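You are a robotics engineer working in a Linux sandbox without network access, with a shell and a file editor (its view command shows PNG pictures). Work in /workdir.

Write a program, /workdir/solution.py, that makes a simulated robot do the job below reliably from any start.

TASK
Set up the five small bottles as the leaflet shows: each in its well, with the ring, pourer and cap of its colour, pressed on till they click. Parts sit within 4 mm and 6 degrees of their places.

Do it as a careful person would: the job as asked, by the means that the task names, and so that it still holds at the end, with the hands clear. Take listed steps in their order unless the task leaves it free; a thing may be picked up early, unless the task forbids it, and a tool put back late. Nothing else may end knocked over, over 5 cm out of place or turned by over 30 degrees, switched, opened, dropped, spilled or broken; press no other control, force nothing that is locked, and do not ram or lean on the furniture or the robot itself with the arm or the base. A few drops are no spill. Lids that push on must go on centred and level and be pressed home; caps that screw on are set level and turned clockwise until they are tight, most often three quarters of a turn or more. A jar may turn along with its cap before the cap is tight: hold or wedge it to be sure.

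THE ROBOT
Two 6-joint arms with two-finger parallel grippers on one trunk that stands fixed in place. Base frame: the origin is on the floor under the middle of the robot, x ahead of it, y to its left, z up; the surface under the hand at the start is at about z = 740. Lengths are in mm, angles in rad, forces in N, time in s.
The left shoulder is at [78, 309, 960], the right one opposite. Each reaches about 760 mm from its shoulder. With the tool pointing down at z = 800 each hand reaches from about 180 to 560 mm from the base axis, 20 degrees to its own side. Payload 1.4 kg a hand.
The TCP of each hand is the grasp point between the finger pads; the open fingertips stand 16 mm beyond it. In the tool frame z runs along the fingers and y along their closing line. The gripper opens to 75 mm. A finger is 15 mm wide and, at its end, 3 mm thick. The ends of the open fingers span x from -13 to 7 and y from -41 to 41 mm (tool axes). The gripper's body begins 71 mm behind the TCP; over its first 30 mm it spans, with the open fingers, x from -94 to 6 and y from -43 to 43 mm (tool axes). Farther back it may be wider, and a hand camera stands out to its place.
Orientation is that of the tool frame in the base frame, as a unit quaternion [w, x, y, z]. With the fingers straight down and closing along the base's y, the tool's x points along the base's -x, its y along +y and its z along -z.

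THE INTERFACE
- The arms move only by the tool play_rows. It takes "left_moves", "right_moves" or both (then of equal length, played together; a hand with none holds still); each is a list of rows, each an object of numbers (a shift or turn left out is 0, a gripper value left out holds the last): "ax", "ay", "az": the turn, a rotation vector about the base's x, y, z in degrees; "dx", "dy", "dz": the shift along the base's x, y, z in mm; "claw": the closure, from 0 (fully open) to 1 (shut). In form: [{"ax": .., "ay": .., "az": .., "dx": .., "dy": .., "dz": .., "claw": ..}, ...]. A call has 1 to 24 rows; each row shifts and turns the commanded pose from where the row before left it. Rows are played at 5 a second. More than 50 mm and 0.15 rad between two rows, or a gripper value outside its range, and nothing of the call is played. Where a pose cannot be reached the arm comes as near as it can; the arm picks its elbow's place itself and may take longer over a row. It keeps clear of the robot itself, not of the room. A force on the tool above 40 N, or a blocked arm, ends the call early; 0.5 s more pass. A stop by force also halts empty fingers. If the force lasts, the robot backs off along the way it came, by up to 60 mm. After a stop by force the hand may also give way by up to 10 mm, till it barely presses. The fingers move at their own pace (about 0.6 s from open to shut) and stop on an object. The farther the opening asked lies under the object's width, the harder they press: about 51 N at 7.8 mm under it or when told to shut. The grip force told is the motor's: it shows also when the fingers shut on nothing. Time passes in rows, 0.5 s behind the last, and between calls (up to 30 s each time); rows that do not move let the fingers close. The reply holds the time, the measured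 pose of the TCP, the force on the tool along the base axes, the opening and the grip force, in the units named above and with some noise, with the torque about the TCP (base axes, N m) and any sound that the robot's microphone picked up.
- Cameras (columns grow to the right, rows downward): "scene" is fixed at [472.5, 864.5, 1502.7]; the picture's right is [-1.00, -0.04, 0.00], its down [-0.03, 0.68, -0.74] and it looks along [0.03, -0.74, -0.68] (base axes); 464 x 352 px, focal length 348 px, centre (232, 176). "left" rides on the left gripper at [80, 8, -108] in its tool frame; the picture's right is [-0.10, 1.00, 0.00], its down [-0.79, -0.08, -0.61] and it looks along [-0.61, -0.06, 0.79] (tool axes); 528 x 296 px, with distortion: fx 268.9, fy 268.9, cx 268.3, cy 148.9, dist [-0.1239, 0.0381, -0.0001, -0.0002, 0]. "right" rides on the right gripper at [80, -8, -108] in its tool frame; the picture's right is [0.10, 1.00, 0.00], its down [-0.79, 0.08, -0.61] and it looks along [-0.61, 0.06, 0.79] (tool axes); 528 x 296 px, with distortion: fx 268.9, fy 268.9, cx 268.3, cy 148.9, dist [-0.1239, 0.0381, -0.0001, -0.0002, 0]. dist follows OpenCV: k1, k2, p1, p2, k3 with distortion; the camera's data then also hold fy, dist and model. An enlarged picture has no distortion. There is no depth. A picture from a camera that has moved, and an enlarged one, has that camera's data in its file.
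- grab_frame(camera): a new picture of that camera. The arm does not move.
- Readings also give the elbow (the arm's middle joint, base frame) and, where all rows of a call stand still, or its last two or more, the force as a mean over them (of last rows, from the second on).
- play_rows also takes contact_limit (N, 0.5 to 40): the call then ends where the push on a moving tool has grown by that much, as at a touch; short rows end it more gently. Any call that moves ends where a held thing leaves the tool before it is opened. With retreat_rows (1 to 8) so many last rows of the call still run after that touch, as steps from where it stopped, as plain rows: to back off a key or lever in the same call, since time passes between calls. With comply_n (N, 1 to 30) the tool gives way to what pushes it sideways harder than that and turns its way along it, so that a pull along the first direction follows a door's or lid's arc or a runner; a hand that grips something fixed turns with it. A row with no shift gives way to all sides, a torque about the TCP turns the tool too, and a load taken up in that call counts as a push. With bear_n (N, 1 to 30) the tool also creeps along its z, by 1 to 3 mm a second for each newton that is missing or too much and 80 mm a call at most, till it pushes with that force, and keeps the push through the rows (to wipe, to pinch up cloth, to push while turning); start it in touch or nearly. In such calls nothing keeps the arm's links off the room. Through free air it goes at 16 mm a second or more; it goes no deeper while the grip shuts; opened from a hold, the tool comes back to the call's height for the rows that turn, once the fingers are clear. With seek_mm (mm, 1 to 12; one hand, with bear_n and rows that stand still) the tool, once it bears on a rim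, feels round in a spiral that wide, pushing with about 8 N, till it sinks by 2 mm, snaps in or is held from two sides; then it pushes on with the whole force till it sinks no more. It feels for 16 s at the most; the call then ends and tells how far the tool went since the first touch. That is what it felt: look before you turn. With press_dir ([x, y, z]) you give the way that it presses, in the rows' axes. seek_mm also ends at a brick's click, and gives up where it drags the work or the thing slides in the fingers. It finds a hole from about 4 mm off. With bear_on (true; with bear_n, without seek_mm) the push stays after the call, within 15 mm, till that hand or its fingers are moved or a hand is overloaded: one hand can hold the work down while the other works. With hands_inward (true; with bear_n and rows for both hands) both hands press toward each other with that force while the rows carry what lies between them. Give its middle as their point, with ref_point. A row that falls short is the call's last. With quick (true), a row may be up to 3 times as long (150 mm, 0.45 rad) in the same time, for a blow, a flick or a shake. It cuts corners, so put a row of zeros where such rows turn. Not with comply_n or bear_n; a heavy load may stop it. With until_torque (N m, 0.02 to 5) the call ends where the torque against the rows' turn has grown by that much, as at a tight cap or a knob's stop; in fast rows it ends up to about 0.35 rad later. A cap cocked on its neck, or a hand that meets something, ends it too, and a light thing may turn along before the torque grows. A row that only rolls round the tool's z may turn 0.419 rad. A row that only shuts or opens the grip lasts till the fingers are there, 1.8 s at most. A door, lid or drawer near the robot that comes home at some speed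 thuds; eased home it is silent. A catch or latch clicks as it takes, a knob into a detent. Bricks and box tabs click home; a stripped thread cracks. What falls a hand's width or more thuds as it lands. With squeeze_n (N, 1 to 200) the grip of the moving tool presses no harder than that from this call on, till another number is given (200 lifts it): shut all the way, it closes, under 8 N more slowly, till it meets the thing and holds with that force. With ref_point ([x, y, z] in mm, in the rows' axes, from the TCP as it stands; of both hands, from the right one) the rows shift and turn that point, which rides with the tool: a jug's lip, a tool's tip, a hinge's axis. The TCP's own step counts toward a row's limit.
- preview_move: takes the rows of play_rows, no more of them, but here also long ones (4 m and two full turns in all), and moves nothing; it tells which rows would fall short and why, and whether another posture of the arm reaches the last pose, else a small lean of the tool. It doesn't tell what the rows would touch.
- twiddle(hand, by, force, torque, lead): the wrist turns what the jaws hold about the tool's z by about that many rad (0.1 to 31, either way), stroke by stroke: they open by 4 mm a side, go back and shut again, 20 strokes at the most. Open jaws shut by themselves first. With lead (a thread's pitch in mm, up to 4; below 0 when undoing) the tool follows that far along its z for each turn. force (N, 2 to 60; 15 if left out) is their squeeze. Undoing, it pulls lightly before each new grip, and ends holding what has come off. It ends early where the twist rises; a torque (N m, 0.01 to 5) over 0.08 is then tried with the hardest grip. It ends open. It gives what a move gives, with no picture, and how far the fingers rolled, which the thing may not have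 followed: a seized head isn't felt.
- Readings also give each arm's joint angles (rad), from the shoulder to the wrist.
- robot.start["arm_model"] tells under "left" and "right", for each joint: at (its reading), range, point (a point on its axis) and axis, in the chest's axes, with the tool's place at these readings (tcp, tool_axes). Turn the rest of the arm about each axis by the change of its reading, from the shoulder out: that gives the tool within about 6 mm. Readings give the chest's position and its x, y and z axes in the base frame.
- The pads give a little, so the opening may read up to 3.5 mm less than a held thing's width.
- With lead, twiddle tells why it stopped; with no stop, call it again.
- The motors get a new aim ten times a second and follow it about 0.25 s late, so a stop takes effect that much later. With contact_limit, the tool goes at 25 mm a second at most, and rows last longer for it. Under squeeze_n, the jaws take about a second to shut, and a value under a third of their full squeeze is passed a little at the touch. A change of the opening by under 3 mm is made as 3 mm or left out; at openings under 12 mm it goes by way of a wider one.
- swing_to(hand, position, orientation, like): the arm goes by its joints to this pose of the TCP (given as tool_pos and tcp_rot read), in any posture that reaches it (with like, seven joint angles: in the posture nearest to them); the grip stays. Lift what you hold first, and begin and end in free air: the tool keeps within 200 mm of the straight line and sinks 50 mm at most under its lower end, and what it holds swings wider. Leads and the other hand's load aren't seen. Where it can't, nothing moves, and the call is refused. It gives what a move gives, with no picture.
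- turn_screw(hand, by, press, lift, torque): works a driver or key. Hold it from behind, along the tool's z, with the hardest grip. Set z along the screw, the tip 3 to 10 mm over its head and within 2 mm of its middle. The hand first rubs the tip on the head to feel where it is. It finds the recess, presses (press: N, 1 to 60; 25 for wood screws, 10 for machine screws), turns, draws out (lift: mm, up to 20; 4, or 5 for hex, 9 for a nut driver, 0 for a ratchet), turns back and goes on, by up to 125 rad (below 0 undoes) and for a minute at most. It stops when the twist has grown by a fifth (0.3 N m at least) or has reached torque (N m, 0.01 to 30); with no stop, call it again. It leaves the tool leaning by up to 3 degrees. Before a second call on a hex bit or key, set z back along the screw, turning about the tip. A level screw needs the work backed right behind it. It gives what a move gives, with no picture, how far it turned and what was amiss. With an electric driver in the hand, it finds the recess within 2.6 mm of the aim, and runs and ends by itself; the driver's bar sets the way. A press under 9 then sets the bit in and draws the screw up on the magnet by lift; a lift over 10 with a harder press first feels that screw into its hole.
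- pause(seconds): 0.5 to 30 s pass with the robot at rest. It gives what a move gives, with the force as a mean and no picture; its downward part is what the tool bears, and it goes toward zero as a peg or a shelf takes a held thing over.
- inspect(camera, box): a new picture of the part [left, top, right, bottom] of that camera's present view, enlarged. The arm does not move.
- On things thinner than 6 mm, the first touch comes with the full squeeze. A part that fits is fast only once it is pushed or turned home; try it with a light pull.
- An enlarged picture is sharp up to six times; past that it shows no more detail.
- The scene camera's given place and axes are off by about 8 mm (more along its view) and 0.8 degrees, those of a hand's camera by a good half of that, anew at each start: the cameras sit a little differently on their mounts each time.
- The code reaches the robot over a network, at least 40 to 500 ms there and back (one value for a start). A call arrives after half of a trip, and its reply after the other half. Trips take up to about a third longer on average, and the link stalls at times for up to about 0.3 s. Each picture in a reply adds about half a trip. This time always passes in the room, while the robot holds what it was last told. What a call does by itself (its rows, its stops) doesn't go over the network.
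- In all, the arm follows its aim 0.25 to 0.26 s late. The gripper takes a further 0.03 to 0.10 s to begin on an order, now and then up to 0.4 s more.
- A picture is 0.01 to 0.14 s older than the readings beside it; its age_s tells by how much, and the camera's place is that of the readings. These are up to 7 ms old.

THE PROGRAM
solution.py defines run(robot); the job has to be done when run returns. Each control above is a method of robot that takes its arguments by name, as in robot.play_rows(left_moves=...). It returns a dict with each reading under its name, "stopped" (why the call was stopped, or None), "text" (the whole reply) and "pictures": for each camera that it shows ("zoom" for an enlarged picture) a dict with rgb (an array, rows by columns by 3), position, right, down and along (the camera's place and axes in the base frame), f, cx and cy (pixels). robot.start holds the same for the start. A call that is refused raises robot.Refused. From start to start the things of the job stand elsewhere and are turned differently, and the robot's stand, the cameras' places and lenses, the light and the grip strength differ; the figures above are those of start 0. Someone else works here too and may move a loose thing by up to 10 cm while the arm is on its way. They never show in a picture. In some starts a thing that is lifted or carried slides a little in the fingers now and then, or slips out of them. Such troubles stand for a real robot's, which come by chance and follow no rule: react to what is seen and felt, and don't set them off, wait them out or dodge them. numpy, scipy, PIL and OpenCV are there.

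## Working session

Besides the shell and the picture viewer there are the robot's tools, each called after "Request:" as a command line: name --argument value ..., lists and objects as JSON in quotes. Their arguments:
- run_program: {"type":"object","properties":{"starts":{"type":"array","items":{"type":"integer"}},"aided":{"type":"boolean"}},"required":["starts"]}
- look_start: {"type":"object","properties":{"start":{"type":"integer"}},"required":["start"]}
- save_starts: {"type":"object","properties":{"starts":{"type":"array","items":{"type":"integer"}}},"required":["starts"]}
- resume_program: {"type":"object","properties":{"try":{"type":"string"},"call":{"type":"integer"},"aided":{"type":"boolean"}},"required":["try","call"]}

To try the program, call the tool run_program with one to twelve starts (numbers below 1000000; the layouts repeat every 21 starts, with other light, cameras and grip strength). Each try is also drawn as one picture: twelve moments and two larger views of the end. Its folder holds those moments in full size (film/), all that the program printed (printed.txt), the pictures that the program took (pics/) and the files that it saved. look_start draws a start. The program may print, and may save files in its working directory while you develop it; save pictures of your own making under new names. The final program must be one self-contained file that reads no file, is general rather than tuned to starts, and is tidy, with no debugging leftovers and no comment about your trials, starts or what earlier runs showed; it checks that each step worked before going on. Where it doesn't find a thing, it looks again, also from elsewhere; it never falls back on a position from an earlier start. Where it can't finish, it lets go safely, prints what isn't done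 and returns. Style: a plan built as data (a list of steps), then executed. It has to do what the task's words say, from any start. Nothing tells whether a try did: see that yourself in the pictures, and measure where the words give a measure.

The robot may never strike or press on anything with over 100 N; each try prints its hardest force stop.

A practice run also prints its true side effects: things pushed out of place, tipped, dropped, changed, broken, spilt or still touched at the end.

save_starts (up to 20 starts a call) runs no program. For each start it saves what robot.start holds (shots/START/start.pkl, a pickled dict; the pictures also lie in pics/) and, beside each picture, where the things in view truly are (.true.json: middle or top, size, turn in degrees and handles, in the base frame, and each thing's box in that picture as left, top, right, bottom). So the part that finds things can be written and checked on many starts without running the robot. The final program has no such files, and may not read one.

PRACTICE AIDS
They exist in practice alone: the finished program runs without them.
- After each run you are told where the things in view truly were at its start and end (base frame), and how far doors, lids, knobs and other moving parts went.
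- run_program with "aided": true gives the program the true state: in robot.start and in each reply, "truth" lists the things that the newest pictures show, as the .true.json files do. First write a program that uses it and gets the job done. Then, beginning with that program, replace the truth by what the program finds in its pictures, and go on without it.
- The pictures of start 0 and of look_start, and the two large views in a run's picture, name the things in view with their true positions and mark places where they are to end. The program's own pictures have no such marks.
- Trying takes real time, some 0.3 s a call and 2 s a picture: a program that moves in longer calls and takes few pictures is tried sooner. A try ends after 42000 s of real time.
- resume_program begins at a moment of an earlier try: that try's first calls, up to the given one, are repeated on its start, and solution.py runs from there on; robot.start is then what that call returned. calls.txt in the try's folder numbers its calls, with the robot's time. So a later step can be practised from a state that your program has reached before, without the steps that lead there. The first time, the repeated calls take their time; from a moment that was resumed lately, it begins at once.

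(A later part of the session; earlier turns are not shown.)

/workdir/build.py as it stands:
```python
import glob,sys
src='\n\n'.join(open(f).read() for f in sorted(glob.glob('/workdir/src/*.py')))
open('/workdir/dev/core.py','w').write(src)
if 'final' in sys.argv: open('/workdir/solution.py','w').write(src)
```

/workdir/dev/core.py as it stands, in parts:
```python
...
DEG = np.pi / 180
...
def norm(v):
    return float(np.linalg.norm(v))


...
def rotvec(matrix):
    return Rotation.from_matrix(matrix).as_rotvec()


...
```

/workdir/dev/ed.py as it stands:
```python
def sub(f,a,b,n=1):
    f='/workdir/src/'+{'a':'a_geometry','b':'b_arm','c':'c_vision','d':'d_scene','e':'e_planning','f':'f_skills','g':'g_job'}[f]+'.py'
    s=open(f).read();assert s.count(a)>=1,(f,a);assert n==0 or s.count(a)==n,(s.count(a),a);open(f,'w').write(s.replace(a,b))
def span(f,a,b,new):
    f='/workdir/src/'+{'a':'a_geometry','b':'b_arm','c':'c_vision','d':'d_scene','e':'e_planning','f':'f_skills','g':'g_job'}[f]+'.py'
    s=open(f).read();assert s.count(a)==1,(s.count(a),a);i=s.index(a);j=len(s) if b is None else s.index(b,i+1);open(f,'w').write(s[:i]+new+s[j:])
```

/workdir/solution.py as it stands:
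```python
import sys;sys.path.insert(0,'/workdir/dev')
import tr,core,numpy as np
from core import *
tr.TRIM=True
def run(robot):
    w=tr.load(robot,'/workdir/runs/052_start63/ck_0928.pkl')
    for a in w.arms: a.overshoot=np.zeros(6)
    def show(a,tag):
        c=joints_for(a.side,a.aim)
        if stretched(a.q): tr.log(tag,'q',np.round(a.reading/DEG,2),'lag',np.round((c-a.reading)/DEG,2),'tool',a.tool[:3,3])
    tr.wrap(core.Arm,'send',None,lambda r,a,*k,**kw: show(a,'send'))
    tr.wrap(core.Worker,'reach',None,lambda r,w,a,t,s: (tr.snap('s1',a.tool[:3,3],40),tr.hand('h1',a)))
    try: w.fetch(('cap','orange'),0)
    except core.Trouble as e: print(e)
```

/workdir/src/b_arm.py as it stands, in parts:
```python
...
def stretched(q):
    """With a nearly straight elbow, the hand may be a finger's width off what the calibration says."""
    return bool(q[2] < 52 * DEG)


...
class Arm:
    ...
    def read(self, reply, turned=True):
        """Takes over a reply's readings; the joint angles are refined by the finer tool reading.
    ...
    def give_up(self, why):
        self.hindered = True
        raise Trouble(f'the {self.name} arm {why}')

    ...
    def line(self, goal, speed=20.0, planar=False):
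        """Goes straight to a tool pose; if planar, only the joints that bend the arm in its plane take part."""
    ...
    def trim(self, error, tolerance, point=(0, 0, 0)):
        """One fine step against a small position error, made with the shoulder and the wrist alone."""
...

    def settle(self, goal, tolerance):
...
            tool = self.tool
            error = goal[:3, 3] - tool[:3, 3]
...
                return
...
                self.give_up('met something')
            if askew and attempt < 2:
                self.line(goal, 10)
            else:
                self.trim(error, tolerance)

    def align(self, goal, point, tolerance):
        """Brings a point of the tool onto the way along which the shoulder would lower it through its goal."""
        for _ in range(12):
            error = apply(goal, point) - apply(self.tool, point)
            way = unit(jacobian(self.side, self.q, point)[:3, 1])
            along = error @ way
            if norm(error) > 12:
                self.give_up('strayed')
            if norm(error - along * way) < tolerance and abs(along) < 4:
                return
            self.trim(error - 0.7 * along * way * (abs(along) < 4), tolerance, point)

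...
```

```bash
cd /workdir && grep -n "nearly straight elbow follows" src/b_arm.py && cat > /tmp/e.py <<'EOF'
import sys;sys.path.insert(0,'/workdir/dev')
from ed import *
span('b','    def settle(self, goal, tolerance):','    def align(','''    def settle(self, goal, tolerance):
        """Brings the TCP to within the tolerance of a pose that it is already near; less exactly if stretched."""
        slack = np.interp(self.q[2], (38 * DEG, 50 * DEG), (2.5, 1))
        for attempt, limit in enumerate((22, 18, 12, 8, 6, 6)):
            tool = self.tool
            error = goal[:3, 3] - tool[:3, 3]
            askew = norm(rotvec(goal[:3, :3] @ tool[:3, :3].T)) > 2.5 * DEG * slack
            if norm(error) < tolerance * slack and not askew:
                return
            if norm(error) > min(limit * slack, 22):
                self.give_up('met something')
            if askew and attempt < 2:
                self.line(goal, 10)
            else:
                self.trim(error, tolerance)

''')
EOF
python3 /tmp/e.py && python3 build.py
```

```text
187:        A nearly straight elbow follows small changes badly, so its command is left alone if it can be."""
```

Request:
resume_program --try "runs/052_start63" --call 928

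```text
start 63: the program ran to its end; ended at 1312 s after 22 calls; force stops 0; side effects: none; picture: runs/057_start63/film.png
truly, at the start (base frame, mm): small vodka bottle middle [493.0, -267.0, 817.0], turned 54.0 degrees; orange neck ring middle [729.0, 266.0, 748.0], turned 53.0 degrees; small schnapps bottle middle [478.0, 210.0, 817.0], turned 88.0 degrees; red neck ring middle [790.0, 394.0, 748.0], turned -34.0 degrees; small puree bottle middle [563.0, -225.0, 817.0], turned 180.0 degrees; purple neck ring middle [382.0, 52.0, 748.0], turned -104.0 degrees; small cordial bottle middle [584.0, 357.0, 817.0], turned 92.0 degrees; green neck ring middle [443.0, 374.0, 748.0], turned -179.0 degrees; small syrup bottle middle [551.0, 459.0, 817.0], turned -14.0 degrees; blue neck ring middle [436.0, 114.0, 748.0], turned -150.0 degrees; orange dust cap middle [728.0, 338.0, 749.0], turned 66.0 degrees; red pourer middle [337.0, -302.0, 753.0], turned 111.0 degrees; red dust cap middle [490.0, 65.0, 749.0], turned 176.0 degrees; purple pourer middle [499.0, -152.0, 753.0], turned -172.0 degrees; purple dust cap middle [452.0, 491.0, 749.0], turned 74.0 degrees; green pourer middle [359.0, -49.0, 752.0], turned 7.0 degrees
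truly, at the end (base frame, mm): small vodka bottle middle [618.0, 222.0, 823.0], turned 86.0 degrees; orange neck ring middle [618.0, 221.0, 880.0], turned 64.0 degrees; small schnapps bottle middle [599.0, 152.0, 823.0], turned 86.0 degrees; red neck ring middle [599.0, 151.0, 880.0], turned -59.0 degrees; small puree bottle middle [581.0, 81.0, 823.0], turned -155.0 degrees; purple neck ring middle [581.0, 81.0, 880.0], turned -93.0 degrees; small cordial bottle middle [562.0, 14.0, 823.0], turned 56.0 degrees; orange pourer middle [618.0, 222.0, 911.0], turned -150.0 degrees; orange dust cap middle [404.0, 160.0, 748.0], turned -44.0 degrees; red pourer middle [599.0, 152.0, 911.0], turned -98.0 degrees; purple pourer middle [581.0, 81.0, 911.0], turned 25.0 degrees; purple dust cap middle [452.0, 491.0, 749.0], turned 74.0 degrees; green dust cap middle [337.0, 86.0, 749.0], turned 32.0 degrees; blue pourer middle [544.0, -55.0, 911.0], turned 130.0 degrees; pourer block middle [374.0, -157.0, 753.0], turned -105.0 degrees; green plug middle [314.0, -745.0, 747.0], turned -105.0 degrees
```

```bash
cd /workdir && cat $(ls -d runs/* | tail -1)/trace.txt
```

```text
 928     0 pick ('cap', 'orange') left 0e c4.0 gap49 relay
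 933  1288  measure cap [728.  324.6 749.3] ax [36 93 -3] mis 0.11 cov 82 was [730.  325.9 749.3]
 935  1292 send q [ -6.3  75.2  41.2  16.   75.1 -14.2] lag [ 0.2  1.3 -1.4  0.7  0.5  0.6] tool [733.5 341.  786.7]
 935  1292  last look [ -6.3  75.2  41.2  16.   75.1 -14.2]
 936  1292     refind cap d [ 3.7 -7.1 -1.4] tilt 1.2 mis 0.06 cov 65
 936  1292  drift [ 3.7 -7.1 -1.4]
 937  1294 send q [ -5.6  77.5  36.5  18.1  75.6 -13.7] lag [ 0.3  0.5  0.6 -0.3  0.6  0.5] tool [739.2 334.5 786.6]
 938  1295 send q [ -5.9  78.8  38.5  16.4  75.6 -13.6] lag [ 0.2  1.   0.3 -0.3  0.1  0.4] tool [732.4 333.6 762.7]
 939  1296 send q [ -5.8  79.6  37.6  17.5  75.5 -13.6] lag [0.2 1.2 1.2 0.3 0.1 0. ] tool [729.5 333.1 756.1]
 939  1296  reached err [-0.3  0.6 -1.5] turn 0.1
 943  1298 send q [ -5.7  79.5  37.8  17.3  75.3 -13.4] lag [ 0.1 -0.   1.   0.1  0.2 -0.2] tool [729.6 332.4 756.5]
 943  1298    shut 31.6
 944  1300 send q [ -5.8  76.6  38.1  21.3  75.2 -13.3] lag [ 0.1 -2.1  0.8  0.4  0.1 -0.1] tool [725.2 331.9 778.4]
 944  1300  picked gap 31.3 cap [  2.  -14.3  11.8] ax [  0 100  -1] mis 1.00 cov 0
 944  1300 put_down
 950  1312  left at cap [405.1 148.8 749.3] ax [66 75 -3] mis 1.00 cov 0
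```

```bash
cd /workdir && cat build.py && python3 build.py final && wc solution.py && python3 -c "import ast;ast.parse(open('solution.py').read())" && (python3 -m pyflakes solution.py || true) && cat src/c_vision.py
```

```text
import glob,sys
src='\n\n'.join(open(f).read() for f in sorted(glob.glob('/workdir/src/*.py')))
open('/workdir/dev/core.py','w').write(src)
if 'final' in sys.argv: open('/workdir/solution.py','w').write(src)
  2229  13972 112484 solution.py
# ---------------------------------------------------------------- pictures and shapes

# The order of the wells on the leaflet and on the rack's strip, from left to right.
COLOURS = ('orange', 'red', 'purple', 'green', 'blue')
# How clearly a pixel has a colour (above 0 maybe, above 1 surely), from log(red / green) and log(blue / green).
TINTS = {
    'orange': lambda u, v, light: np.where(light > 175, np.minimum((u - 0.36) / 0.3, (-v - 0.1 - 0.28 * u) / 0.4),
                                           np.minimum((u - 0.54) / 0.15, (-v - 0.2 - 0.28 * u) / 0.3)),
    'red': lambda u, v, light: np.minimum((u - 0.34 + 0.9 * np.minimum(v + 0.05, 0)) / 0.45,
                                          np.minimum(v + 0.22 + 0.28 * u, 0.14 - v) / 0.1),
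    'purple': lambda u, v, light: np.minimum((v - 0.16) / 0.25, (u - 0.06) / 0.15),
    'green': lambda u, v, light: np.minimum((-u - 0.14) / 0.3, (0.2 * u - v - 0.1) / 0.1),
    'blue': lambda u, v, light: np.minimum((v - 0.1) / 0.25, (0.03 - u) / 0.15),
    'warm': lambda u, v, light: np.minimum((u - 0.32) / 0.2, (0.14 - v) / 0.1),
}
DARKEST = {'orange': 48, 'red': 36, 'purple': 12, 'green': 12, 'blue': 12, 'warm': 6}
WARM = ('orange', 'red')        # In the shade, these cannot be told from each other or from the rack.
TABLE_RGB = np.array([205.0, 193.0, 163.0])
SURE, LIKELY = 0.8, 0.66        # scores of recognise()
FLOORS = (TABLE, WELL_FLOOR, RACK_TOP, BLOCK_TOP)


@dataclass(frozen=True)
class Shape:
    """A turned part. Heights run along its axis, from the face on which it sits when fitted."""
    coloured: np.ndarray    # convex pieces of its coloured outline, three (height, radius) circles each
    middle: float           # the height of the middle of that outline
    solid: tuple            # (from, to, radius) cylinders that make up all of it
    rests: tuple            # (height of its origin, rise of its axis) for the ways in which it can rest


SHAPES = {
    'bottle': Shape(np.array([[(26, 25.1), (60, 25.1), (100, 25.1)]]), 63,
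                    ((0, 112, 25.2), (112, 126, 20), (126, 154, 12)), ((0, 90), (25, 0))),
    'ring': Shape(np.array([[(0, 18.7), (15.4, 18.7), (16, 18.1)]]), 8,
                  ((0, 16, 18.7),), ((0, 90), (18.7, 0))),
    'pourer': Shape(np.array([[(-20, 6.1), (-16, 6.5), (2, 6.5)], [(0, 15.3), (2, 15.3), (4, 15.3)],
                              [(2, 10.8), (8, 10.8), (16, 10.8)]]
                             + [[(z - 1.4, 6.5), (z, 8.2), (z + 1.4, 6.5)] for z in (-14.5, -10.55, -6.6, -2.65)]), 0,
                    ((-20, 0, 8.2), (0, 4, 15.3), (4, 16, 10.8), (16, 41, 4.8)),
                    ((15.8, -18), (13.9, 25), (20, 90))),
    'cap': Shape(np.array([[(0, 9.3), (3, 9.3), (4, 8.4)], [(0, 8.45), (29, 8.0), (31, 5.0)]]), 15,
                 ((0, 31, 9.0),), ((9.3, -2), (0, 90), (31, -90))),
}


def tint_of(rgb):
    red, green, blue = np.moveaxis(np.log(rgb + 5), -1, 0)
    return red - green, blue - green, rgb[..., 0]


def camera_frame(picture):
    u, _, v = np.linalg.svd(np.array([picture['right'], picture['down'], picture['along']], float).T)
    return pose(u @ v, picture['position'])


class Lens:
    def __init__(self, picture):
        self.f, self.centre = picture['f'], np.array([picture['cx'], picture['cy']]) - 0.5
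        self.bend = (0.0, 0.0) if picture.get('dist') is None else picture['dist'][:2]
        self.size = np.array(picture['rgb'].shape[1::-1])

    def stretch(self, xy):
        square = (xy * xy).sum(-1, keepdims=True)
        return 1 + self.bend[0] * square + self.bend[1] * square ** 2

    def rays(self, pixels):
        """Where the pixels' rays meet the plane at depth 1."""
        xy = seen = (np.asarray(pixels, float) - self.centre) / self.f
        for _ in range(8):
            xy = seen / self.stretch(xy)
        return xy

    def pixels(self, camera, points):
        local = (np.asarray(points, float) - camera[:3, 3]) @ camera[:3, :3]
        xy = np.where(local[..., 2:] > 1, np.clip(local[..., :2] / np.maximum(local[..., 2:], 1), -3, 3), 3)
        return xy * self.stretch(xy) * self.f + self.centre

    def shows(self, pixels, border=0):
        return np.all((pixels >= border) & (pixels <= self.size - 1 - border), axis=-1)


class Viewpoint:
    """The readings at which a picture was taken; its place follows the arm's latest calibration."""

    def __init__(self, arm, picture):
        self.arm, self.q, self.torque = arm, arm.q.copy(), arm.load_torque(arm.q)
        self.mount = inverse(chain(arm.side, arm.reading)[0]) @ camera_frame(picture)

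    def camera(self, build=None):
        build = build or self.arm.build
        return build.tool(self.q, self.torque) @ build.mount_error @ self.mount


def filled(mask, share):
    """A mask without its holes, and without inlets whose radius is under this share of its size."""
    radius = share * np.sqrt(np.count_nonzero(mask)) + 0.5
    grown = cv2.distanceTransform(1 - mask, cv2.DIST_L2, cv2.DIST_MASK_PRECISE) <= radius
    closed = mask | (cv2.distanceTransform(grown.astype(np.uint8), cv2.DIST_L2, cv2.DIST_MASK_PRECISE) > radius)
    return cv2.drawContours(closed, cv2.findContours(closed, cv2.RETR_EXTERNAL, cv2.CHAIN_APPROX_SIMPLE)[0], -1, 1, -1)


class Picture:
    """A new picture of a hand's camera, whole or enlarged."""

    def __init__(self, arm, box=None):
        if box is None:
            data = arm.robot.grab_frame(camera=arm.name)['pictures'][arm.name]
        else:
            data = arm.robot.inspect(camera=arm.name, box=[int(v) for v in box])['pictures']['zoom']
        self.arm, self.lens, self.viewpoint = arm, Lens(data), Viewpoint(arm, data)
        self.raw = np.asarray(data['rgb'])
        self.develop()

    def develop(self):
        """Takes over the arm's latest calibration."""
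        self.camera = self.viewpoint.camera()
        self.forget()

    def forget(self):
        for name in ('image', 'tint'):
            self.__dict__.pop(name, None)

    @cached_property
    def image(self):
        return cv2.GaussianBlur(self.raw * self.arm.gains, (0, 0), 0.7)

    @cached_property
    def tint(self):
        return tint_of(self.image)

    def pixels(self, points):
        return self.lens.pixels(self.camera, points)

    def directions(self, pixels):
        xy = self.lens.rays(pixels)
        return np.concatenate([xy, np.ones_like(xy[..., :1])], -1) @ self.camera[:3, :3].T

    def at_height(self, pixels, height):
        """Where the pixels' rays meet a level plane."""
        rays = self.directions(pixels)
        return self.camera[:3, 3] + rays * (height - self.camera[2, 3]) / np.minimum(rays[..., 2:], -1e-3)

    def sample(self, pixels, layer=None):
        pixels = pixels.astype(np.float32)
        return cv2.remap(self.image if layer is None else layer, pixels[..., 0], pixels[..., 1], cv2.INTER_LINEAR,
                         borderMode=cv2.BORDER_REPLICATE)

    def blobs(self, colour, least=12, faintest=0.0):
        """Masks of the patches of one colour, with their holes and the inlets of print and gloss filled."""
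        strength = np.minimum(TINTS[colour](*self.tint), (self.image.max(2) - DARKEST[colour]) / 12)
        count, labels, stats, _ = cv2.connectedComponentsWithStats((strength > faintest).astype(np.uint8))
        areas, cores = stats[:, cv2.CC_STAT_AREA], np.bincount(labels[strength > 1], minlength=count)
        masks, taken = [], np.zeros(labels.shape, np.uint8)
        for label in sorted(np.flatnonzero((areas >= least) & (cores >= np.maximum(3, 0.1 * areas))), key=lambda k: -areas[k]):
            mask = (labels == label).astype(np.uint8)
            if label == 0 or taken[mask > 0].mean() > 0.5:
                continue
            masks.append(filled(mask, 0.075))
            taken |= masks[-1]
        return masks

    def outline(self, mask, count=140):
        """Rays through a mask's edge, to a fraction of a pixel, and the colour just outside each."""
        points, normals = [], []
        for contour in cv2.findContours(mask, cv2.RETR_EXTERNAL, cv2.CHAIN_APPROX_NONE)[0]:
            line = ndimage.gaussian_filter1d(contour[:, 0].astype(float), 1.5, axis=0, mode='wrap')
            along = np.roll(line, -2, 0) - np.roll(line, 2, 0)
            points.append(line)
            normals.append(along[:, ::-1] * (-1, 1) / (np.linalg.norm(along, axis=1, keepdims=True) + 1e-9))
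        points, normals = np.vstack(points + [np.zeros((0, 2))]), np.vstack(normals + [np.zeros((0, 2))])
        keep = np.flatnonzero(self.lens.shows(points, 4))
        if len(keep) < 8:
            return np.zeros((0, 2)), np.zeros((0, 3))
        keep = keep[np.unique(np.linspace(0, len(keep) - 1, count).astype(int))]
        points, normals, steps = points[keep], normals[keep], np.arange(-4, 4.01, 0.5)
        for _ in range(3):
            colours = self.sample(points[:, None] + normals[:, None] * steps[:, None])
            change = ((colours[:, 2:] - colours[:, :-2]) ** 2).sum(2) * np.exp(-(steps[1:-1] / 3) ** 2)
            change = np.maximum(change - 0.5 * change.max(1, keepdims=True), 0) + 1e-9
            points = points + normals * (change @ steps[1:-1] / change.sum(1))[:, None]
        return self.lens.rays(points), colours[:, -1]


def balance(picture):
    """Sets a camera's gains so that the table top, the commonest bright surface, has its own colour."""
    pixels = picture.raw[:picture.raw.shape[0] // 2].reshape(-1, 3).astype(float)
    value = pixels.max(1)
    bright = pixels[(value >= np.percentile(value, 65)) & (pixels.min(1) > 0.56 * value)]
    if len(bright) > 2000:
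        picture.arm.gains = (TABLE_RGB / np.median(bright, axis=0)).astype(np.float32)
        picture.develop()


FAN = np.linspace(0, 2 * np.pi, 72, endpoint=False)


def tangents(pieces, origins, axes):
    """Lines that touch the outline of each convex piece, for several poses in the camera's frame."""
    centres = origins[:, None, None] + pieces[..., :1] * axes[:, None, None]
    discs = (np.eye(3) - axes[:, :, None] * axes[:, None])[:, None, None] * pieces[..., 1, None, None] ** 2
    conics = discs - centres[..., None] * centres[..., None, :]
    conics = conics / conics[..., 2:, 2:]
    middle = conics[..., :2, 2]
    spread = middle[..., None] * middle[..., None, :] - conics[..., :2, :2]

    def support(angles):
        c, s = np.cos(angles)[:, :, None], np.sin(angles)[:, :, None]
        square = spread[..., 0, :1] * c * c + 2 * spread[..., 0, 1:] * c * s + spread[..., 1, 1:] * s * s
        return middle[..., :1] * c + middle[..., 1:] * s + np.sqrt(np.maximum(square, 0))

    angles = np.broadcast_to(FAN, centres.shape[:2] + FAN.shape)
    reach = support(angles)
    lead = reach[:, :, :-1] - reach[:, :, 1:]
    after = np.roll(lead, -1, 3)
    crossing = FAN + FAN[1] * np.clip(lead / (lead - after + 1e-15), 0, 1)
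    flanks = np.concatenate([np.take_along_axis(crossing, flip.argmax(3)[..., None], 3)[..., 0]
                             for flip in ((lead < 0) & (after >= 0), (lead >= 0) & (after < 0))], 2)
    angles = np.concatenate([angles, flanks], 2)
    return np.stack([np.cos(angles), np.sin(angles), -np.concatenate([reach.max(2), support(flanks).max(2)], 2)], 3)


def outside(kind, camera, origins, axes, rays, nearby=False):
    """How far outside a part's coloured outline each ray passes (at depth 1), for each pose.

    With nearby, all poses are taken to be next to the first, which is much faster."""
    origins, axes = (np.atleast_2d(origins) - camera[:3, 3]) @ camera[:3, :3], np.atleast_2d(axes) @ camera[:3, :3]
    rays, pieces = np.c_[rays, np.ones(len(rays))], SHAPES[kind].coloured

    def distance(some):
        lines = tangents(some, origins, axes)
        if not nearby:
            return (lines @ rays.T).max(2).min(1)
        first = lines[0] @ rays.T
        piece = first.max(1).argmin(0)
        return (lines[:, piece, first.argmax(1)[piece, np.arange(len(rays))]] * rays).sum(2)

    result = distance(pieces)
    if kind == 'bottle':        # A label is a band: the end that faces the camera is open.
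        eye = -origins[0] @ axes[0]
        for end, faces in ((pieces[:, :1], eye < pieces[0, 0, 0]), (pieces[:, 2:], eye > pieces[0, 2, 0])):
            if faces:
                result = np.maximum(result, -distance(np.repeat(end, 3, axis=1)))
    return result


@dataclass
class Fit:
    kind: str
    origin: np.ndarray
    axis: np.ndarray
    misfit: float = 1.0         # 0 if all outline points lie on the model, 1 if none do
    covered: float = 0.0        # mm of outline that agree with the model
    spread: np.ndarray = None   # covariance of the middle
    rest: tuple = None          # the height of its origin and the rise of its axis, where it is known to rest

    @property
    def middle(self):
        return self.origin + SHAPES[self.kind].middle * self.axis

    @property
    def convincing(self):
        return self.misfit < 0.5 and self.covered > {'bottle': 42, 'cap': 20}.get(self.kind, 32)

    @property
    def merit(self):
        return self.covered * (1 - self.misfit)

    def moved(self, frame):
        return replace(self, origin=apply(frame, self.origin), axis=frame[:3, :3] @ self.axis)

    def rested(self, middle):
        """This part exactly as it must rest, with its middle over the given place."""
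        height, rise = self.rest
        axis = level(heading(self.axis)) * np.cos(rise) + UP * np.sin(rise)
        return replace(self, origin=np.r_[(middle - SHAPES[self.kind].middle * axis)[:2], height], axis=axis)


def fit_outline(picture, rays, guess, shift, swing, rise, coarse=3.0, across=None, pivot=None):
    """Fits a part's pose to outline rays. The guess is trusted to within shift (mm along the base axes, at the
    pivot's height), swing (rad, about the vertical or towards 'across') and rise (rad, at right angles to that)."""
    height, camera = SHAPES[guess.kind].middle if pivot is None else pivot, picture.camera
    anchor = guess.origin + height * guess.axis
    depth = (guess.middle - camera[:3, 3]) @ camera[:3, 2]
    if across is None:
        across = np.cross(UP, guess.axis) if abs(guess.axis[2]) < 0.9 else camera[:3, 0]
    second = unit(np.cross(guess.axis, across))
    tilts = np.array([np.cross(second, guess.axis), second])
    prior = np.diag(1 / np.r_[np.broadcast_to(shift, 3), swing, rise] ** 2)
    probes = np.vstack([np.zeros(5), np.diag([0.01, 0.01, 0.01, 5e-4, 5e-4])])
    fine = max(0.1, 0.45 * depth / picture.lens.f)
    state = np.zeros(5)
    for scale in np.geomspace(max(coarse, fine), fine, 4):
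        for _ in range(4):
            states = state + probes
            axes = guess.axis + states[:, 3:] @ tilts
            axes /= np.linalg.norm(axes, axis=1, keepdims=True)
            gaps = outside(guess.kind, camera, anchor + states[:, :3] - height * axes, axes, rays, True) * depth
            slopes = (gaps[1:] - gaps[0]).T / probes[1:].sum(1)
            weights = min(1, 30 / len(rays)) / (1 + (gaps[0] / (2 * scale)) ** 2) ** 2 / scale ** 2
            information = slopes.T @ (slopes * weights[:, None]) + prior
            step = np.linalg.solve(information, slopes.T @ (weights * gaps[0]) + prior @ state)
            state -= step
            if np.abs(slopes @ step).max() < 0.15 * scale:
                break
    axis = unit(guess.axis + state[3:] @ tilts)
    origin = anchor + state[:3] - height * axis
    gaps = outside(guess.kind, camera, origin, axis, rays)[0] * depth
    agree = np.abs(gaps) < 3 * fine + 0.2
    spacing = np.median(np.linalg.norm(np.diff(rays, axis=0), axis=1)) * depth
    return Fit(guess.kind, origin, axis, float(np.mean(gaps ** 2 / (gaps ** 2 + (2 * fine + 0.2) ** 2))),
               agree.sum() * spacing, np.linalg.inv(information)[:3, :3])


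def overlap(picture, fit, mask):
    """The share that a mask and a part's outline have in common, as far as the picture goes."""
    left, top, width, height = cv2.boundingRect(mask)
    pixels = np.stack(np.meshgrid(np.linspace(left - 0.6 * width, left + 1.6 * width, 48),
                                  np.linspace(top - 0.6 * height, top + 1.6 * height, 48)), 2).reshape(-1, 2)
    pixels = pixels[picture.lens.shows(pixels)].round().astype(int)
    model = outside(fit.kind, picture.camera, fit.origin, fit.axis, picture.lens.rays(pixels))[0] < 0
    seen = mask[pixels[:, 1], pixels[:, 0]] > 0
    return (model & seen).sum() / max((model | seen).sum(), 1)


def recognise(picture, patch, floors, doubt, kinds=tuple(SHAPES)):
    """The resting part that explains a patch best, as (score, fit).

    floors(place) tells at which heights parts can rest; doubt is how far off the picture's own height may be."""
    centre, eye = np.argwhere(patch).mean(0)[::-1], picture.camera[:3, 3]
    found, outlines = [], {}
    for kind in kinds:
        shape = SHAPES[kind]
        for (lift, rise), floor in itertools.product(shape.rests, FLOORS):
            in_hole = (kind, rise) == ('pourer', 90)
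            if in_hole and floor != WELL_FLOOR:
                continue
            inlets = 0.16 if kind == 'bottle' else 0.25 if in_hole else 0       # left by the print, or by the spout
            if inlets not in outlines:
                mask = filled(patch, inlets) if inlets else patch
                outlines[inlets] = mask, picture.outline(mask)[0]
            (mask, rays), rise = outlines[inlets], rise * DEG
            middle = picture.at_height(centre, floor + lift + shape.middle * np.sin(rise))
            depth = (middle - eye) @ picture.camera[:3, 2]
            area = mask.sum() * (depth / picture.lens.f) ** 2 * depth / norm(middle - eye)
            least, most = {'bottle': (900, 5200), 'ring': (380, 1700), 'pourer': (380, 1400), 'cap': (170, 850)}[kind]
            if len(rays) < 12 or not least < area < most or depth > 1000 or floor not in floors(middle):
                continue
            turns = [0.0] if abs(rise) > 1 else np.arange(16) * np.pi / 8
            axes = np.array([level(turn) * np.cos(rise) + UP * np.sin(rise) for turn in turns])
            costs = np.array([np.minimum(np.abs(outside(kind, picture.camera, middle - shape.middle * axis, axis, rays))
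                                         * depth, 6).mean() for axis in axes])
            best = int(costs.argmin())
            if costs[best] > (5.2 if kind == 'bottle' else 3.2):
                continue
            dips = np.where(np.abs((np.arange(len(axes)) - best + 8) % 16 - 8) > 2, costs, np.inf)
            others = {'cap': [(best + 8) % 16], 'pourer': [int(dips.argmin())]}.get(kind, []) if len(axes) > 1 else []
            for axis in axes[[best] + others]:
                guess = Fit(kind, middle - shape.middle * axis, axis)
                fit = fit_outline(picture, rays, guess, (40, 40, doubt), 0.5 if len(axes) > 1 else doubt / 250,
                                  doubt / 250, 8.0 if kind == 'bottle' else 3.0)
                strain = ((fit.middle[2] - middle[2]) / (doubt + 0.015 * (eye[2] - middle[2]))) ** 2 \
                    + ((np.arcsin(fit.axis[2]) - rise) / (0.05 + doubt / 200)) ** 2
                fit.rest = floor + lift, rise
                found.append((overlap(picture, fit, mask) - 0.5 * fit.misfit - 0.01 * strain, fit))
    return max(found, key=lambda item: item[0], default=(0.0, None))


def zoom_box(lens, pixels, border=1.25, most=6):
    """The part of a camera's view, enlarged at most so many times, that holds these pixels."""
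    low, high = pixels.min(0), pixels.max(0)
    share = np.clip(((high - low) * border + 10) / lens.size, 1 / most, 0.98).max()
    half = lens.size * share / 2
    centre = np.clip((low + high) / 2, half, lens.size - half)
    return np.r_[centre - half, centre + half].round()


def rim_points(fit):
    """Points round a part's coloured outline."""
    first = unit(np.cross(fit.axis, (0.31, 0.53, 0.79)))
    circle = np.outer(np.cos(FAN[::6]), first) + np.outer(np.sin(FAN[::6]), np.cross(fit.axis, first))
    circles = SHAPES[fit.kind].coloured.reshape(-1, 2)
    return (fit.origin + circles[:, :1, None] * fit.axis + circles[:, 1:, None] * circle).reshape(-1, 3)


def close_up(arm, fits, border=1.5):
    pixels = arm.lens.pixels(arm.tool @ arm.camera_in_tool, np.vstack([rim_points(fit) for fit in fits]))
    return Picture(arm, zoom_box(arm.lens, np.clip(pixels, 0, arm.lens.size), border))


def refind(picture, colour, guess, shift, swing, rise, reach=6.0, beside=(), **options):
    """Fits a part that is within reach (mm) of where it is expected; it may be partly hidden.

    Outline that belongs to the parts beside it, or borders on the fingers or on another part, is left out."""
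    depth, fits = (guess.middle - picture.camera[:3, 3]) @ picture.camera[:3, 2], []
    label = guess.kind == 'bottle'      # Its back shows faintly through the glass, and no finger covers it.
    for tint, faintest in [(colour, 0)] + ([(colour, 0.95)] if label else [('warm', 0)] * (colour in WARM)):
        masks = picture.blobs(tint, 25, faintest)
        if not masks or depth < 40:
            continue
        rays, behind = picture.outline(np.max(masks, axis=0), 700)
        own = np.all([TINTS[other](*tint_of(behind)) < 1 for other in COLOURS if other != colour], axis=0)
        own &= (behind.max(1) > 62) | label
        for other in beside if len(rays) else ():
            if (other.middle - picture.camera[:3, 3]) @ picture.camera[:3, 2] > 70:
                own &= outside(other.kind, picture.camera, other.origin, other.axis, rays)[0] * depth > 1.0
        rays, last, fit = rays[own], guess, None
        for _ in range(3 if len(rays) >= 15 else 0):
            near = rays[np.abs(outside(last.kind, picture.camera, last.origin, last.axis, rays)[0]) * depth < reach]
            if len(near) < 15:
                break
            fit = fit_outline(picture, near[::1 + len(near) // 250], last, shift, swing, rise, reach / 2, **options)
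            if norm(fit.middle - last.middle) < 0.4 * reach:
                break
            last = fit
        fits += [fit] * bool(fit)
    return max(fits, key=lambda fit: fit.merit, default=None)


# ---------------------------------------------------------------- self-calibration

FINGERTIPS = np.array([(6.2, -38.9, 16), (6.2, 38.9, 16)])


def fingertip_picture(arm):
    return Picture(arm, zoom_box(arm.lens, arm.lens.pixels(arm.mount, FINGERTIPS), 1.2))


def locate_camera(arm, pictures):
    """Finds where a camera sits from the open fingertips, which are all that stays dark in its pictures."""
    lens, mount = pictures[0].lens, arm.mount
    dark = np.max([picture.raw.max(2) for picture in pictures], axis=0) < 105
    labels = ndimage.label(cv2.morphologyEx(dark.astype(np.uint8), cv2.MORPH_OPEN, np.ones((3, 3))))[0]
    columns, crosses, wanted = np.flatnonzero(labels[-1]), [], []
    for tip in FINGERTIPS if len(columns) else ():
        column = lens.pixels(mount, tip)[0]
        pixels = np.argwhere(labels == labels[-1, columns[np.abs(columns - column).argmin()]])[:, ::-1]
        pixels = pixels[np.abs(pixels[:, 0] - column) < 0.1 * lens.f]
        if len(pixels) < 200:
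            return
        rays = np.c_[lens.rays(pixels), np.ones(len(pixels))] @ mount[:3, :3].T
        _, y, z = (mount[:3, 3] + rays * (tip[0] - mount[0, 3]) / rays[:, :1]).T
        end = np.sort(z)[-6]
        crosses.append(np.cross(np.eye(3), unit((tip[0], y[np.abs(z - end + 1.9) < 1.1].mean(), end) - mount[:3, 3])))
        wanted.append(crosses[-1] @ (tip - mount[:3, 3]))
    if crosses:
        shift = np.linalg.lstsq(np.vstack(crosses), np.concatenate(wanted), rcond=None)[0]
        if norm(shift) < 25:
            arm.usual[Build.MOUNT][:3] = shift
            arm.build = Build(arm.side, arm.usual)


@dataclass
class Sighting:
    colour: str
    viewpoint: Viewpoint
    local: Fit              # in the camera's frame
    score: float

    @property
    def key(self):
        return self.local.kind, self.colour

    @property
    def fit(self):
        return self.local.moved(self.viewpoint.camera())


def calibrate(arms, sightings, rounds=3):
    """Fits both arms' Build so that the sightings of each part agree; gives where the parts are."""
    size = len(Build.USUAL)
    marks = list(dict.fromkeys(s.key for s in sightings))
    views = list(dict.fromkeys(s.viewpoint for s in sightings))
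    numbers = np.array([(arm.build.numbers - arm.usual) / Build.SPREAD for arm in arms])
    columns = 2 * size + 3 * len(marks)
    prior = np.zeros((2 * size + 6, columns))
    prior[:2 * size, :2 * size] = np.eye(2 * size)
    prior[2 * size:, Build.BASE], prior[2 * size:, size:][:, Build.BASE] = np.eye(6), -np.eye(6)
    for _ in range(rounds):
        cameras = {}
        for index, arm in enumerate(arms):
            builds = [Build(arm.side, arm.usual + (numbers[index] + probe) * Build.SPREAD)
                      for probe in np.vstack([np.zeros(size), 1e-3 * np.eye(size)])]
            cameras.update({view: np.array([view.camera(build) for build in builds]) for view in views if view.arm is arm})
        slopes, gaps = np.zeros((len(sightings), 4, columns)), np.zeros((len(sightings), 4))
        for row, sighting in enumerate(sightings):
            frames, first = cameras[sighting.viewpoint], arms.index(sighting.viewpoint.arm) * size
            points = frames[:, :3, :3] @ sighting.local.middle + frames[:, :3, 3]
            ray, mark = unit(points[0] - frames[0, :3, 3]), 2 * size + 3 * marks.index(sighting.key)
            side = unit(np.cross(ray, frames[0, :3, 1]))
            trust = np.array([side / 0.9, np.cross(ray, side) / 0.7, ray / (1 + 0.015 * norm(sighting.local.middle))])
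            slopes[row, :3, first:first + size] = trust @ (points[1:] - points[0]).T / 1e-3
            slopes[row, :3, mark:mark + 3], slopes[row, 3, mark + 2] = -trust, 1.0
            gaps[row] = np.r_[trust @ points[0], -sighting.local.rested(points[0]).middle[2]]
        start = np.r_[numbers.ravel(), np.zeros(3 * len(marks))]
        weights = np.ones(len(sightings))
        for scale in (30, 15, 8, 5, 3, 3, 3, 3):
            system = np.vstack([(slopes * weights[:, None, None]).reshape(-1, columns), prior])
            wanted = -np.r_[(gaps * weights[:, None]).ravel(), prior @ start]
            change = np.linalg.solve(system.T @ system + 1e-9 * np.eye(columns), system.T @ wanted)
            misses = np.linalg.norm(gaps + slopes @ change, axis=1)
            weights = 1 / np.sqrt(1 + (misses / scale) ** 4)
        numbers += change[:2 * size].reshape(2, size)
    for arm, own in zip(arms, numbers):
        arm.build = Build(arm.side, arm.usual + own * Build.SPREAD)
    return dict(zip(marks, change[2 * size:].reshape(-1, 3)))
python3.13: No module named pyflakes
```

Request:
run_program --starts '[33,43,44,45]'

```text
start 33: the program ran to its end; ended at 1911 s after 1152 calls; force stops 0; side effects: none; picture: runs/058_start33/film.png
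truly, at the start (base frame, mm): small vodka bottle middle [560.0, -301.0, 817.0], turned -156.0 degrees; orange neck ring middle [403.0, 61.0, 748.0], turned -80.0 degrees; small schnapps bottle middle [410.0, 328.0, 817.0], turned 69.0 degrees; red neck ring middle [547.0, 416.0, 748.0], turned -110.0 degrees; small puree bottle middle [481.0, -242.0, 817.0], turned 13.0 degrees; purple neck ring middle [291.0, -21.0, 748.0], turned -137.0 degrees; small cordial bottle middle [660.0, 218.0, 817.0], turned 153.0 degrees; green neck ring middle [362.0, 260.0, 748.0], turned 143.0 degrees; small syrup bottle middle [557.0, 246.0, 817.0], turned 117.0 degrees; blue neck ring middle [471.0, 279.0, 748.0], turned 162.0 degrees; orange pourer middle [264.0, -125.0, 753.0], turned -85.0 degrees; orange dust cap middle [429.0, 149.0, 749.0], turned -168.0 degrees; red pourer middle [487.0, -454.0, 753.0], turned 20.0 degrees; red dust cap middle [308.0, 78.0, 749.0], turned -149.0 degrees; purple pourer middle [205.0, -240.0, 753.0], turned -25.0 degrees; purple dust cap middle [376.0, 173.0, 749.0], turned -69.0 degrees
truly, at the end (base frame, mm): small vodka bottle middle [547.0, 151.0, 823.0], turned -114.0 degrees; orange neck ring middle [547.0, 151.0, 880.0], turned -61.0 degrees; small schnapps bottle middle [527.0, 82.0, 823.0], turned 40.0 degrees; red neck ring middle [528.0, 82.0, 880.0], turned -149.0 degrees; small puree bottle middle [509.0, 12.0, 823.0], turned 40.0 degrees; purple neck ring middle [509.0, 13.0, 880.0], turned -102.0 degrees; small cordial bottle middle [491.0, -57.0, 823.0], turned 122.0 degrees; green neck ring middle [492.0, -57.0, 880.0], turned 124.0 degrees; small syrup bottle middle [473.0, -126.0, 823.0], turned 77.0 degrees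; blue neck ring middle [473.0, -126.0, 880.0], turned 120.0 degrees; orange pourer middle [547.0, 151.0, 911.0], turned 173.0 degrees; orange dust cap middle [547.0, 151.0, 932.0], turned 142.0 degrees; red pourer middle [527.0, 82.0, 911.0], turned -142.0 degrees; red dust cap middle [527.0, 82.0, 932.0], turned -141.0 degrees; purple pourer middle [509.0, 12.0, 911.0], turned -156.0 degrees; purple dust cap middle [509.0, 12.0, 932.0], turned 145.0 degrees
the orange bottle did not go in; lining it up again
the green bottle: it is not before the fingers
the purple pourer: the right arm has no free way
the red cap: it is not where it was
All five bottles are set up.

start 43: the program ran to its end; ended at 1495 s after 1156 calls; force stops 0; side effects: none; picture: runs/058_start43/film.png
truly, at the start (base frame, mm): small vodka bottle middle [486.0, -243.0, 817.0], turned -44.0 degrees; orange neck ring middle [455.0, 228.0, 748.0], turned 133.0 degrees; small schnapps bottle middle [440.0, 337.0, 817.0], turned 8.0 degrees; red neck ring middle [651.0, 580.0, 748.0], turned 92.0 degrees; small puree bottle middle [325.0, 62.0, 817.0], turned 103.0 degrees; purple neck ring middle [620.0, -113.0, 748.0], turned -10.0 degrees; small cordial bottle middle [500.0, 511.0, 817.0], turned 53.0 degrees; green neck ring middle [419.0, 450.0, 748.0], turned 138.0 degrees; small syrup bottle middle [771.0, 412.0, 817.0], turned -146.0 degrees; blue neck ring middle [478.0, 399.0, 748.0], turned 134.0 degrees; orange pourer middle [287.0, -41.0, 753.0], turned -149.0 degrees; orange dust cap middle [361.0, 187.0, 749.0], turned -58.0 degrees; red pourer middle [379.0, -268.0, 753.0], turned 45.0 degrees; red dust cap middle [556.0, 398.0, 749.0], turned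 -101.0 degrees; purple pourer middle [454.0, 41.0, 753.0], turned -113.0 degrees; purple dust cap middle [509.0, 261.0, 749.0], turned 140.0 degrees
truly, at the end (base frame, mm): small vodka bottle middle [618.0, 292.0, 823.0], turned 21.0 degrees; orange neck ring middle [618.0, 292.0, 880.0], turned 144.0 degrees; small schnapps bottle middle [599.0, 223.0, 823.0], turned -5.0 degrees; red neck ring middle [599.0, 223.0, 880.0], turned 58.0 degrees; small puree bottle middle [581.0, 154.0, 823.0], turned 129.0 degrees; purple neck ring middle [581.0, 154.0, 880.0], turned 25.0 degrees; small cordial bottle middle [562.0, 84.0, 823.0], turned 3.0 degrees; green neck ring middle [562.0, 85.0, 880.0], turned 91.0 degrees; small syrup bottle middle [543.0, 15.0, 823.0], turned 174.0 degrees; blue neck ring middle [543.0, 14.0, 880.0], turned 90.0 degrees; orange pourer middle [618.0, 292.0, 911.0], turned -166.0 degrees; orange dust cap middle [618.0, 292.0, 932.0], turned 176.0 degrees; red pourer middle [599.0, 223.0, 911.0], turned -114.0 degrees; red dust cap middle [599.0, 223.0, 932.0], turned 172.0 degrees; purple pourer middle [581.0, 154.0, 911.0], turned -173.0 degrees; purple dust cap middle [581.0, 154.0, 932.0], turned -175.0 degrees
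All five bottles are set up.

start 44: the program ran to its end; ended at 3242 s after 2340 calls; force stops 0; side effects: pr cap schnapps on the floor; picture: runs/058_start44/film.png
truly, at the start (base frame, mm): small vodka bottle middle [327.0, -250.0, 817.0], turned 160.0 degrees; orange neck ring middle [366.0, 439.0, 748.0], turned -103.0 degrees; small schnapps bottle middle [573.0, 493.0, 817.0], turned 147.0 degrees; red neck ring middle [696.0, 402.0, 748.0], turned 73.0 degrees; small puree bottle middle [513.0, -152.0, 817.0], turned 104.0 degrees; purple neck ring middle [339.0, 186.0, 748.0], turned 40.0 degrees; small cordial bottle middle [689.0, 661.0, 817.0], turned -84.0 degrees; green neck ring middle [464.0, 321.0, 748.0], turned -115.0 degrees; small syrup bottle middle [557.0, 593.0, 817.0], turned 144.0 degrees; blue neck ring middle [479.0, 459.0, 748.0], turned 8.0 degrees; orange pourer middle [248.0, -40.0, 753.0], turned -105.0 degrees; orange dust cap middle [404.0, 502.0, 749.0], turned 19.0 degrees; red pourer middle [314.0, 77.0, 753.0], turned -17.0 degrees; red dust cap middle [413.0, 402.0, 749.0], turned -40.0 degrees; purple pourer middle [542.0, -70.0, 753.0], turned 163.0 degrees; purple dust cap middle [659.0, 332.0, 749.0], turned -136.0 degrees
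truly, at the end (base frame, mm): small vodka bottle middle [583.0, 328.0, 823.0], turned 78.0 degrees; orange neck ring middle [583.0, 328.0, 880.0], turned -123.0 degrees; small schnapps bottle middle [564.0, 259.0, 823.0], turned 122.0 degrees; red neck ring middle [564.0, 259.0, 880.0], turned 71.0 degrees; small puree bottle middle [545.0, 189.0, 823.0], turned 136.0 degrees; purple neck ring middle [545.0, 188.0, 880.0], turned 61.0 degrees; small cordial bottle middle [527.0, 120.0, 823.0], turned -164.0 degrees; green neck ring middle [527.0, 119.0, 880.0], turned -144.0 degrees; small syrup bottle middle [508.0, 50.0, 823.0], turned 83.0 degrees; blue neck ring middle [509.0, 49.0, 880.0], turned -42.0 degrees; orange pourer middle [583.0, 328.0, 911.0], turned 169.0 degrees; orange dust cap middle [583.0, 328.0, 932.0], turned -177.0 degrees; red pourer middle [564.0, 259.0, 911.0], turned -150.0 degrees; purple pourer middle [545.0, 189.0, 911.0], turned -113.0 degrees; purple dust cap middle [545.0, 189.0, 932.0], turned -123.0 degrees; green pourer middle [527.0, 120.0, 911.0], turned -123.0 degrees
the orange bottle: the left arm was stopped: stopped in row 4 (left hand): the held thing left the tool; the commanded pose is now the measured one
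the orange bottle: the fingers did not close on it as they should
the orange bottle: it lies differently now
the orange bottle: it lies differently now
the orange bottle: it lies differently now
the orange bottle: it lies differently now
the orange bottle: it lies differently now
the orange bottle: it lies differently now
the orange bottle: the fingers did not close on it as they should
the orange bottle: it lies differently now
the orange bottle: it lies differently now
the orange bottle: it lies differently now
the orange bottle: it lies differently now
the orange bottle: it lies differently now
the red cap: the left arm was stopped: stopped in row 5 (left hand): the held thing left the tool; the commanded pose is now the measured one
the red cap: it is nowhere to be seen
the purple cap: it lies differently now
the red cap: it is nowhere to be seen
the red cap: it is nowhere to be seen
the red cap: it is nowhere to be seen
the red cap: it is nowhere to be seen
the red cap: it is nowhere to be seen
Not done: the red cap

start 45: the program ran to its end; ended at 1833 s after 1139 calls; force stops 0; side effects: none; picture: runs/058_start45/film.png
truly, at the start (base frame, mm): small vodka bottle middle [602.0, -208.0, 817.0], turned 24.0 degrees; orange neck ring middle [317.0, 150.0, 748.0], turned -9.0 degrees; small schnapps bottle middle [605.0, 489.0, 817.0], turned -164.0 degrees; red neck ring middle [559.0, 654.0, 748.0], turned -114.0 degrees; small puree bottle middle [421.0, -162.0, 817.0], turned 149.0 degrees; purple neck ring middle [367.0, 95.0, 748.0], turned -141.0 degrees; small cordial bottle middle [498.0, 540.0, 817.0], turned 126.0 degrees; green neck ring middle [419.0, 527.0, 748.0], turned 131.0 degrees; small syrup bottle middle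 [378.0, 201.0, 817.0], turned 55.0 degrees; blue neck ring middle [400.0, 313.0, 748.0], turned -78.0 degrees; orange pourer middle [258.0, 42.0, 753.0], turned -113.0 degrees; orange dust cap middle [338.0, 335.0, 749.0], turned 141.0 degrees; red dust cap middle [637.0, 416.0, 749.0], turned -1.0 degrees; purple pourer middle [421.0, -321.0, 753.0], turned 50.0 degrees; purple dust cap middle [375.0, 402.0, 749.0], turned 79.0 degrees; green pourer middle [384.0, -280.0, 753.0], turned 48.0 degrees
truly, at the end (base frame, mm): small vodka bottle middle [548.0, 292.0, 823.0], turned 67.0 degrees; orange neck ring middle [549.0, 292.0, 880.0], turned 37.0 degrees; small schnapps bottle middle [529.0, 222.0, 823.0], turned 165.0 degrees; red neck ring middle [530.0, 222.0, 880.0], turned -160.0 degrees; small puree bottle middle [510.0, 153.0, 823.0], turned -178.0 degrees; purple neck ring middle [510.0, 154.0, 880.0], turned -133.0 degrees; small cordial bottle middle [491.0, 84.0, 823.0], turned 71.0 degrees; green neck ring middle [492.0, 85.0, 880.0], turned 72.0 degrees; small syrup bottle middle [471.0, 15.0, 823.0], turned 38.0 degrees; blue neck ring middle [471.0, 15.0, 880.0], turned -113.0 degrees; orange pourer middle [548.0, 292.0, 911.0], turned 77.0 degrees; orange dust cap middle [548.0, 292.0, 932.0], turned -160.0 degrees; red pourer middle [529.0, 222.0, 911.0], turned -133.0 degrees; red dust cap middle [529.0, 222.0, 932.0], turned -109.0 degrees; purple pourer middle [510.0, 153.0, 911.0], turned -146.0 degrees; purple dust cap middle [510.0, 153.0, 932.0], turned 159.0 degrees
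the blue pourer: it lies differently now
All five bottles are set up.
```

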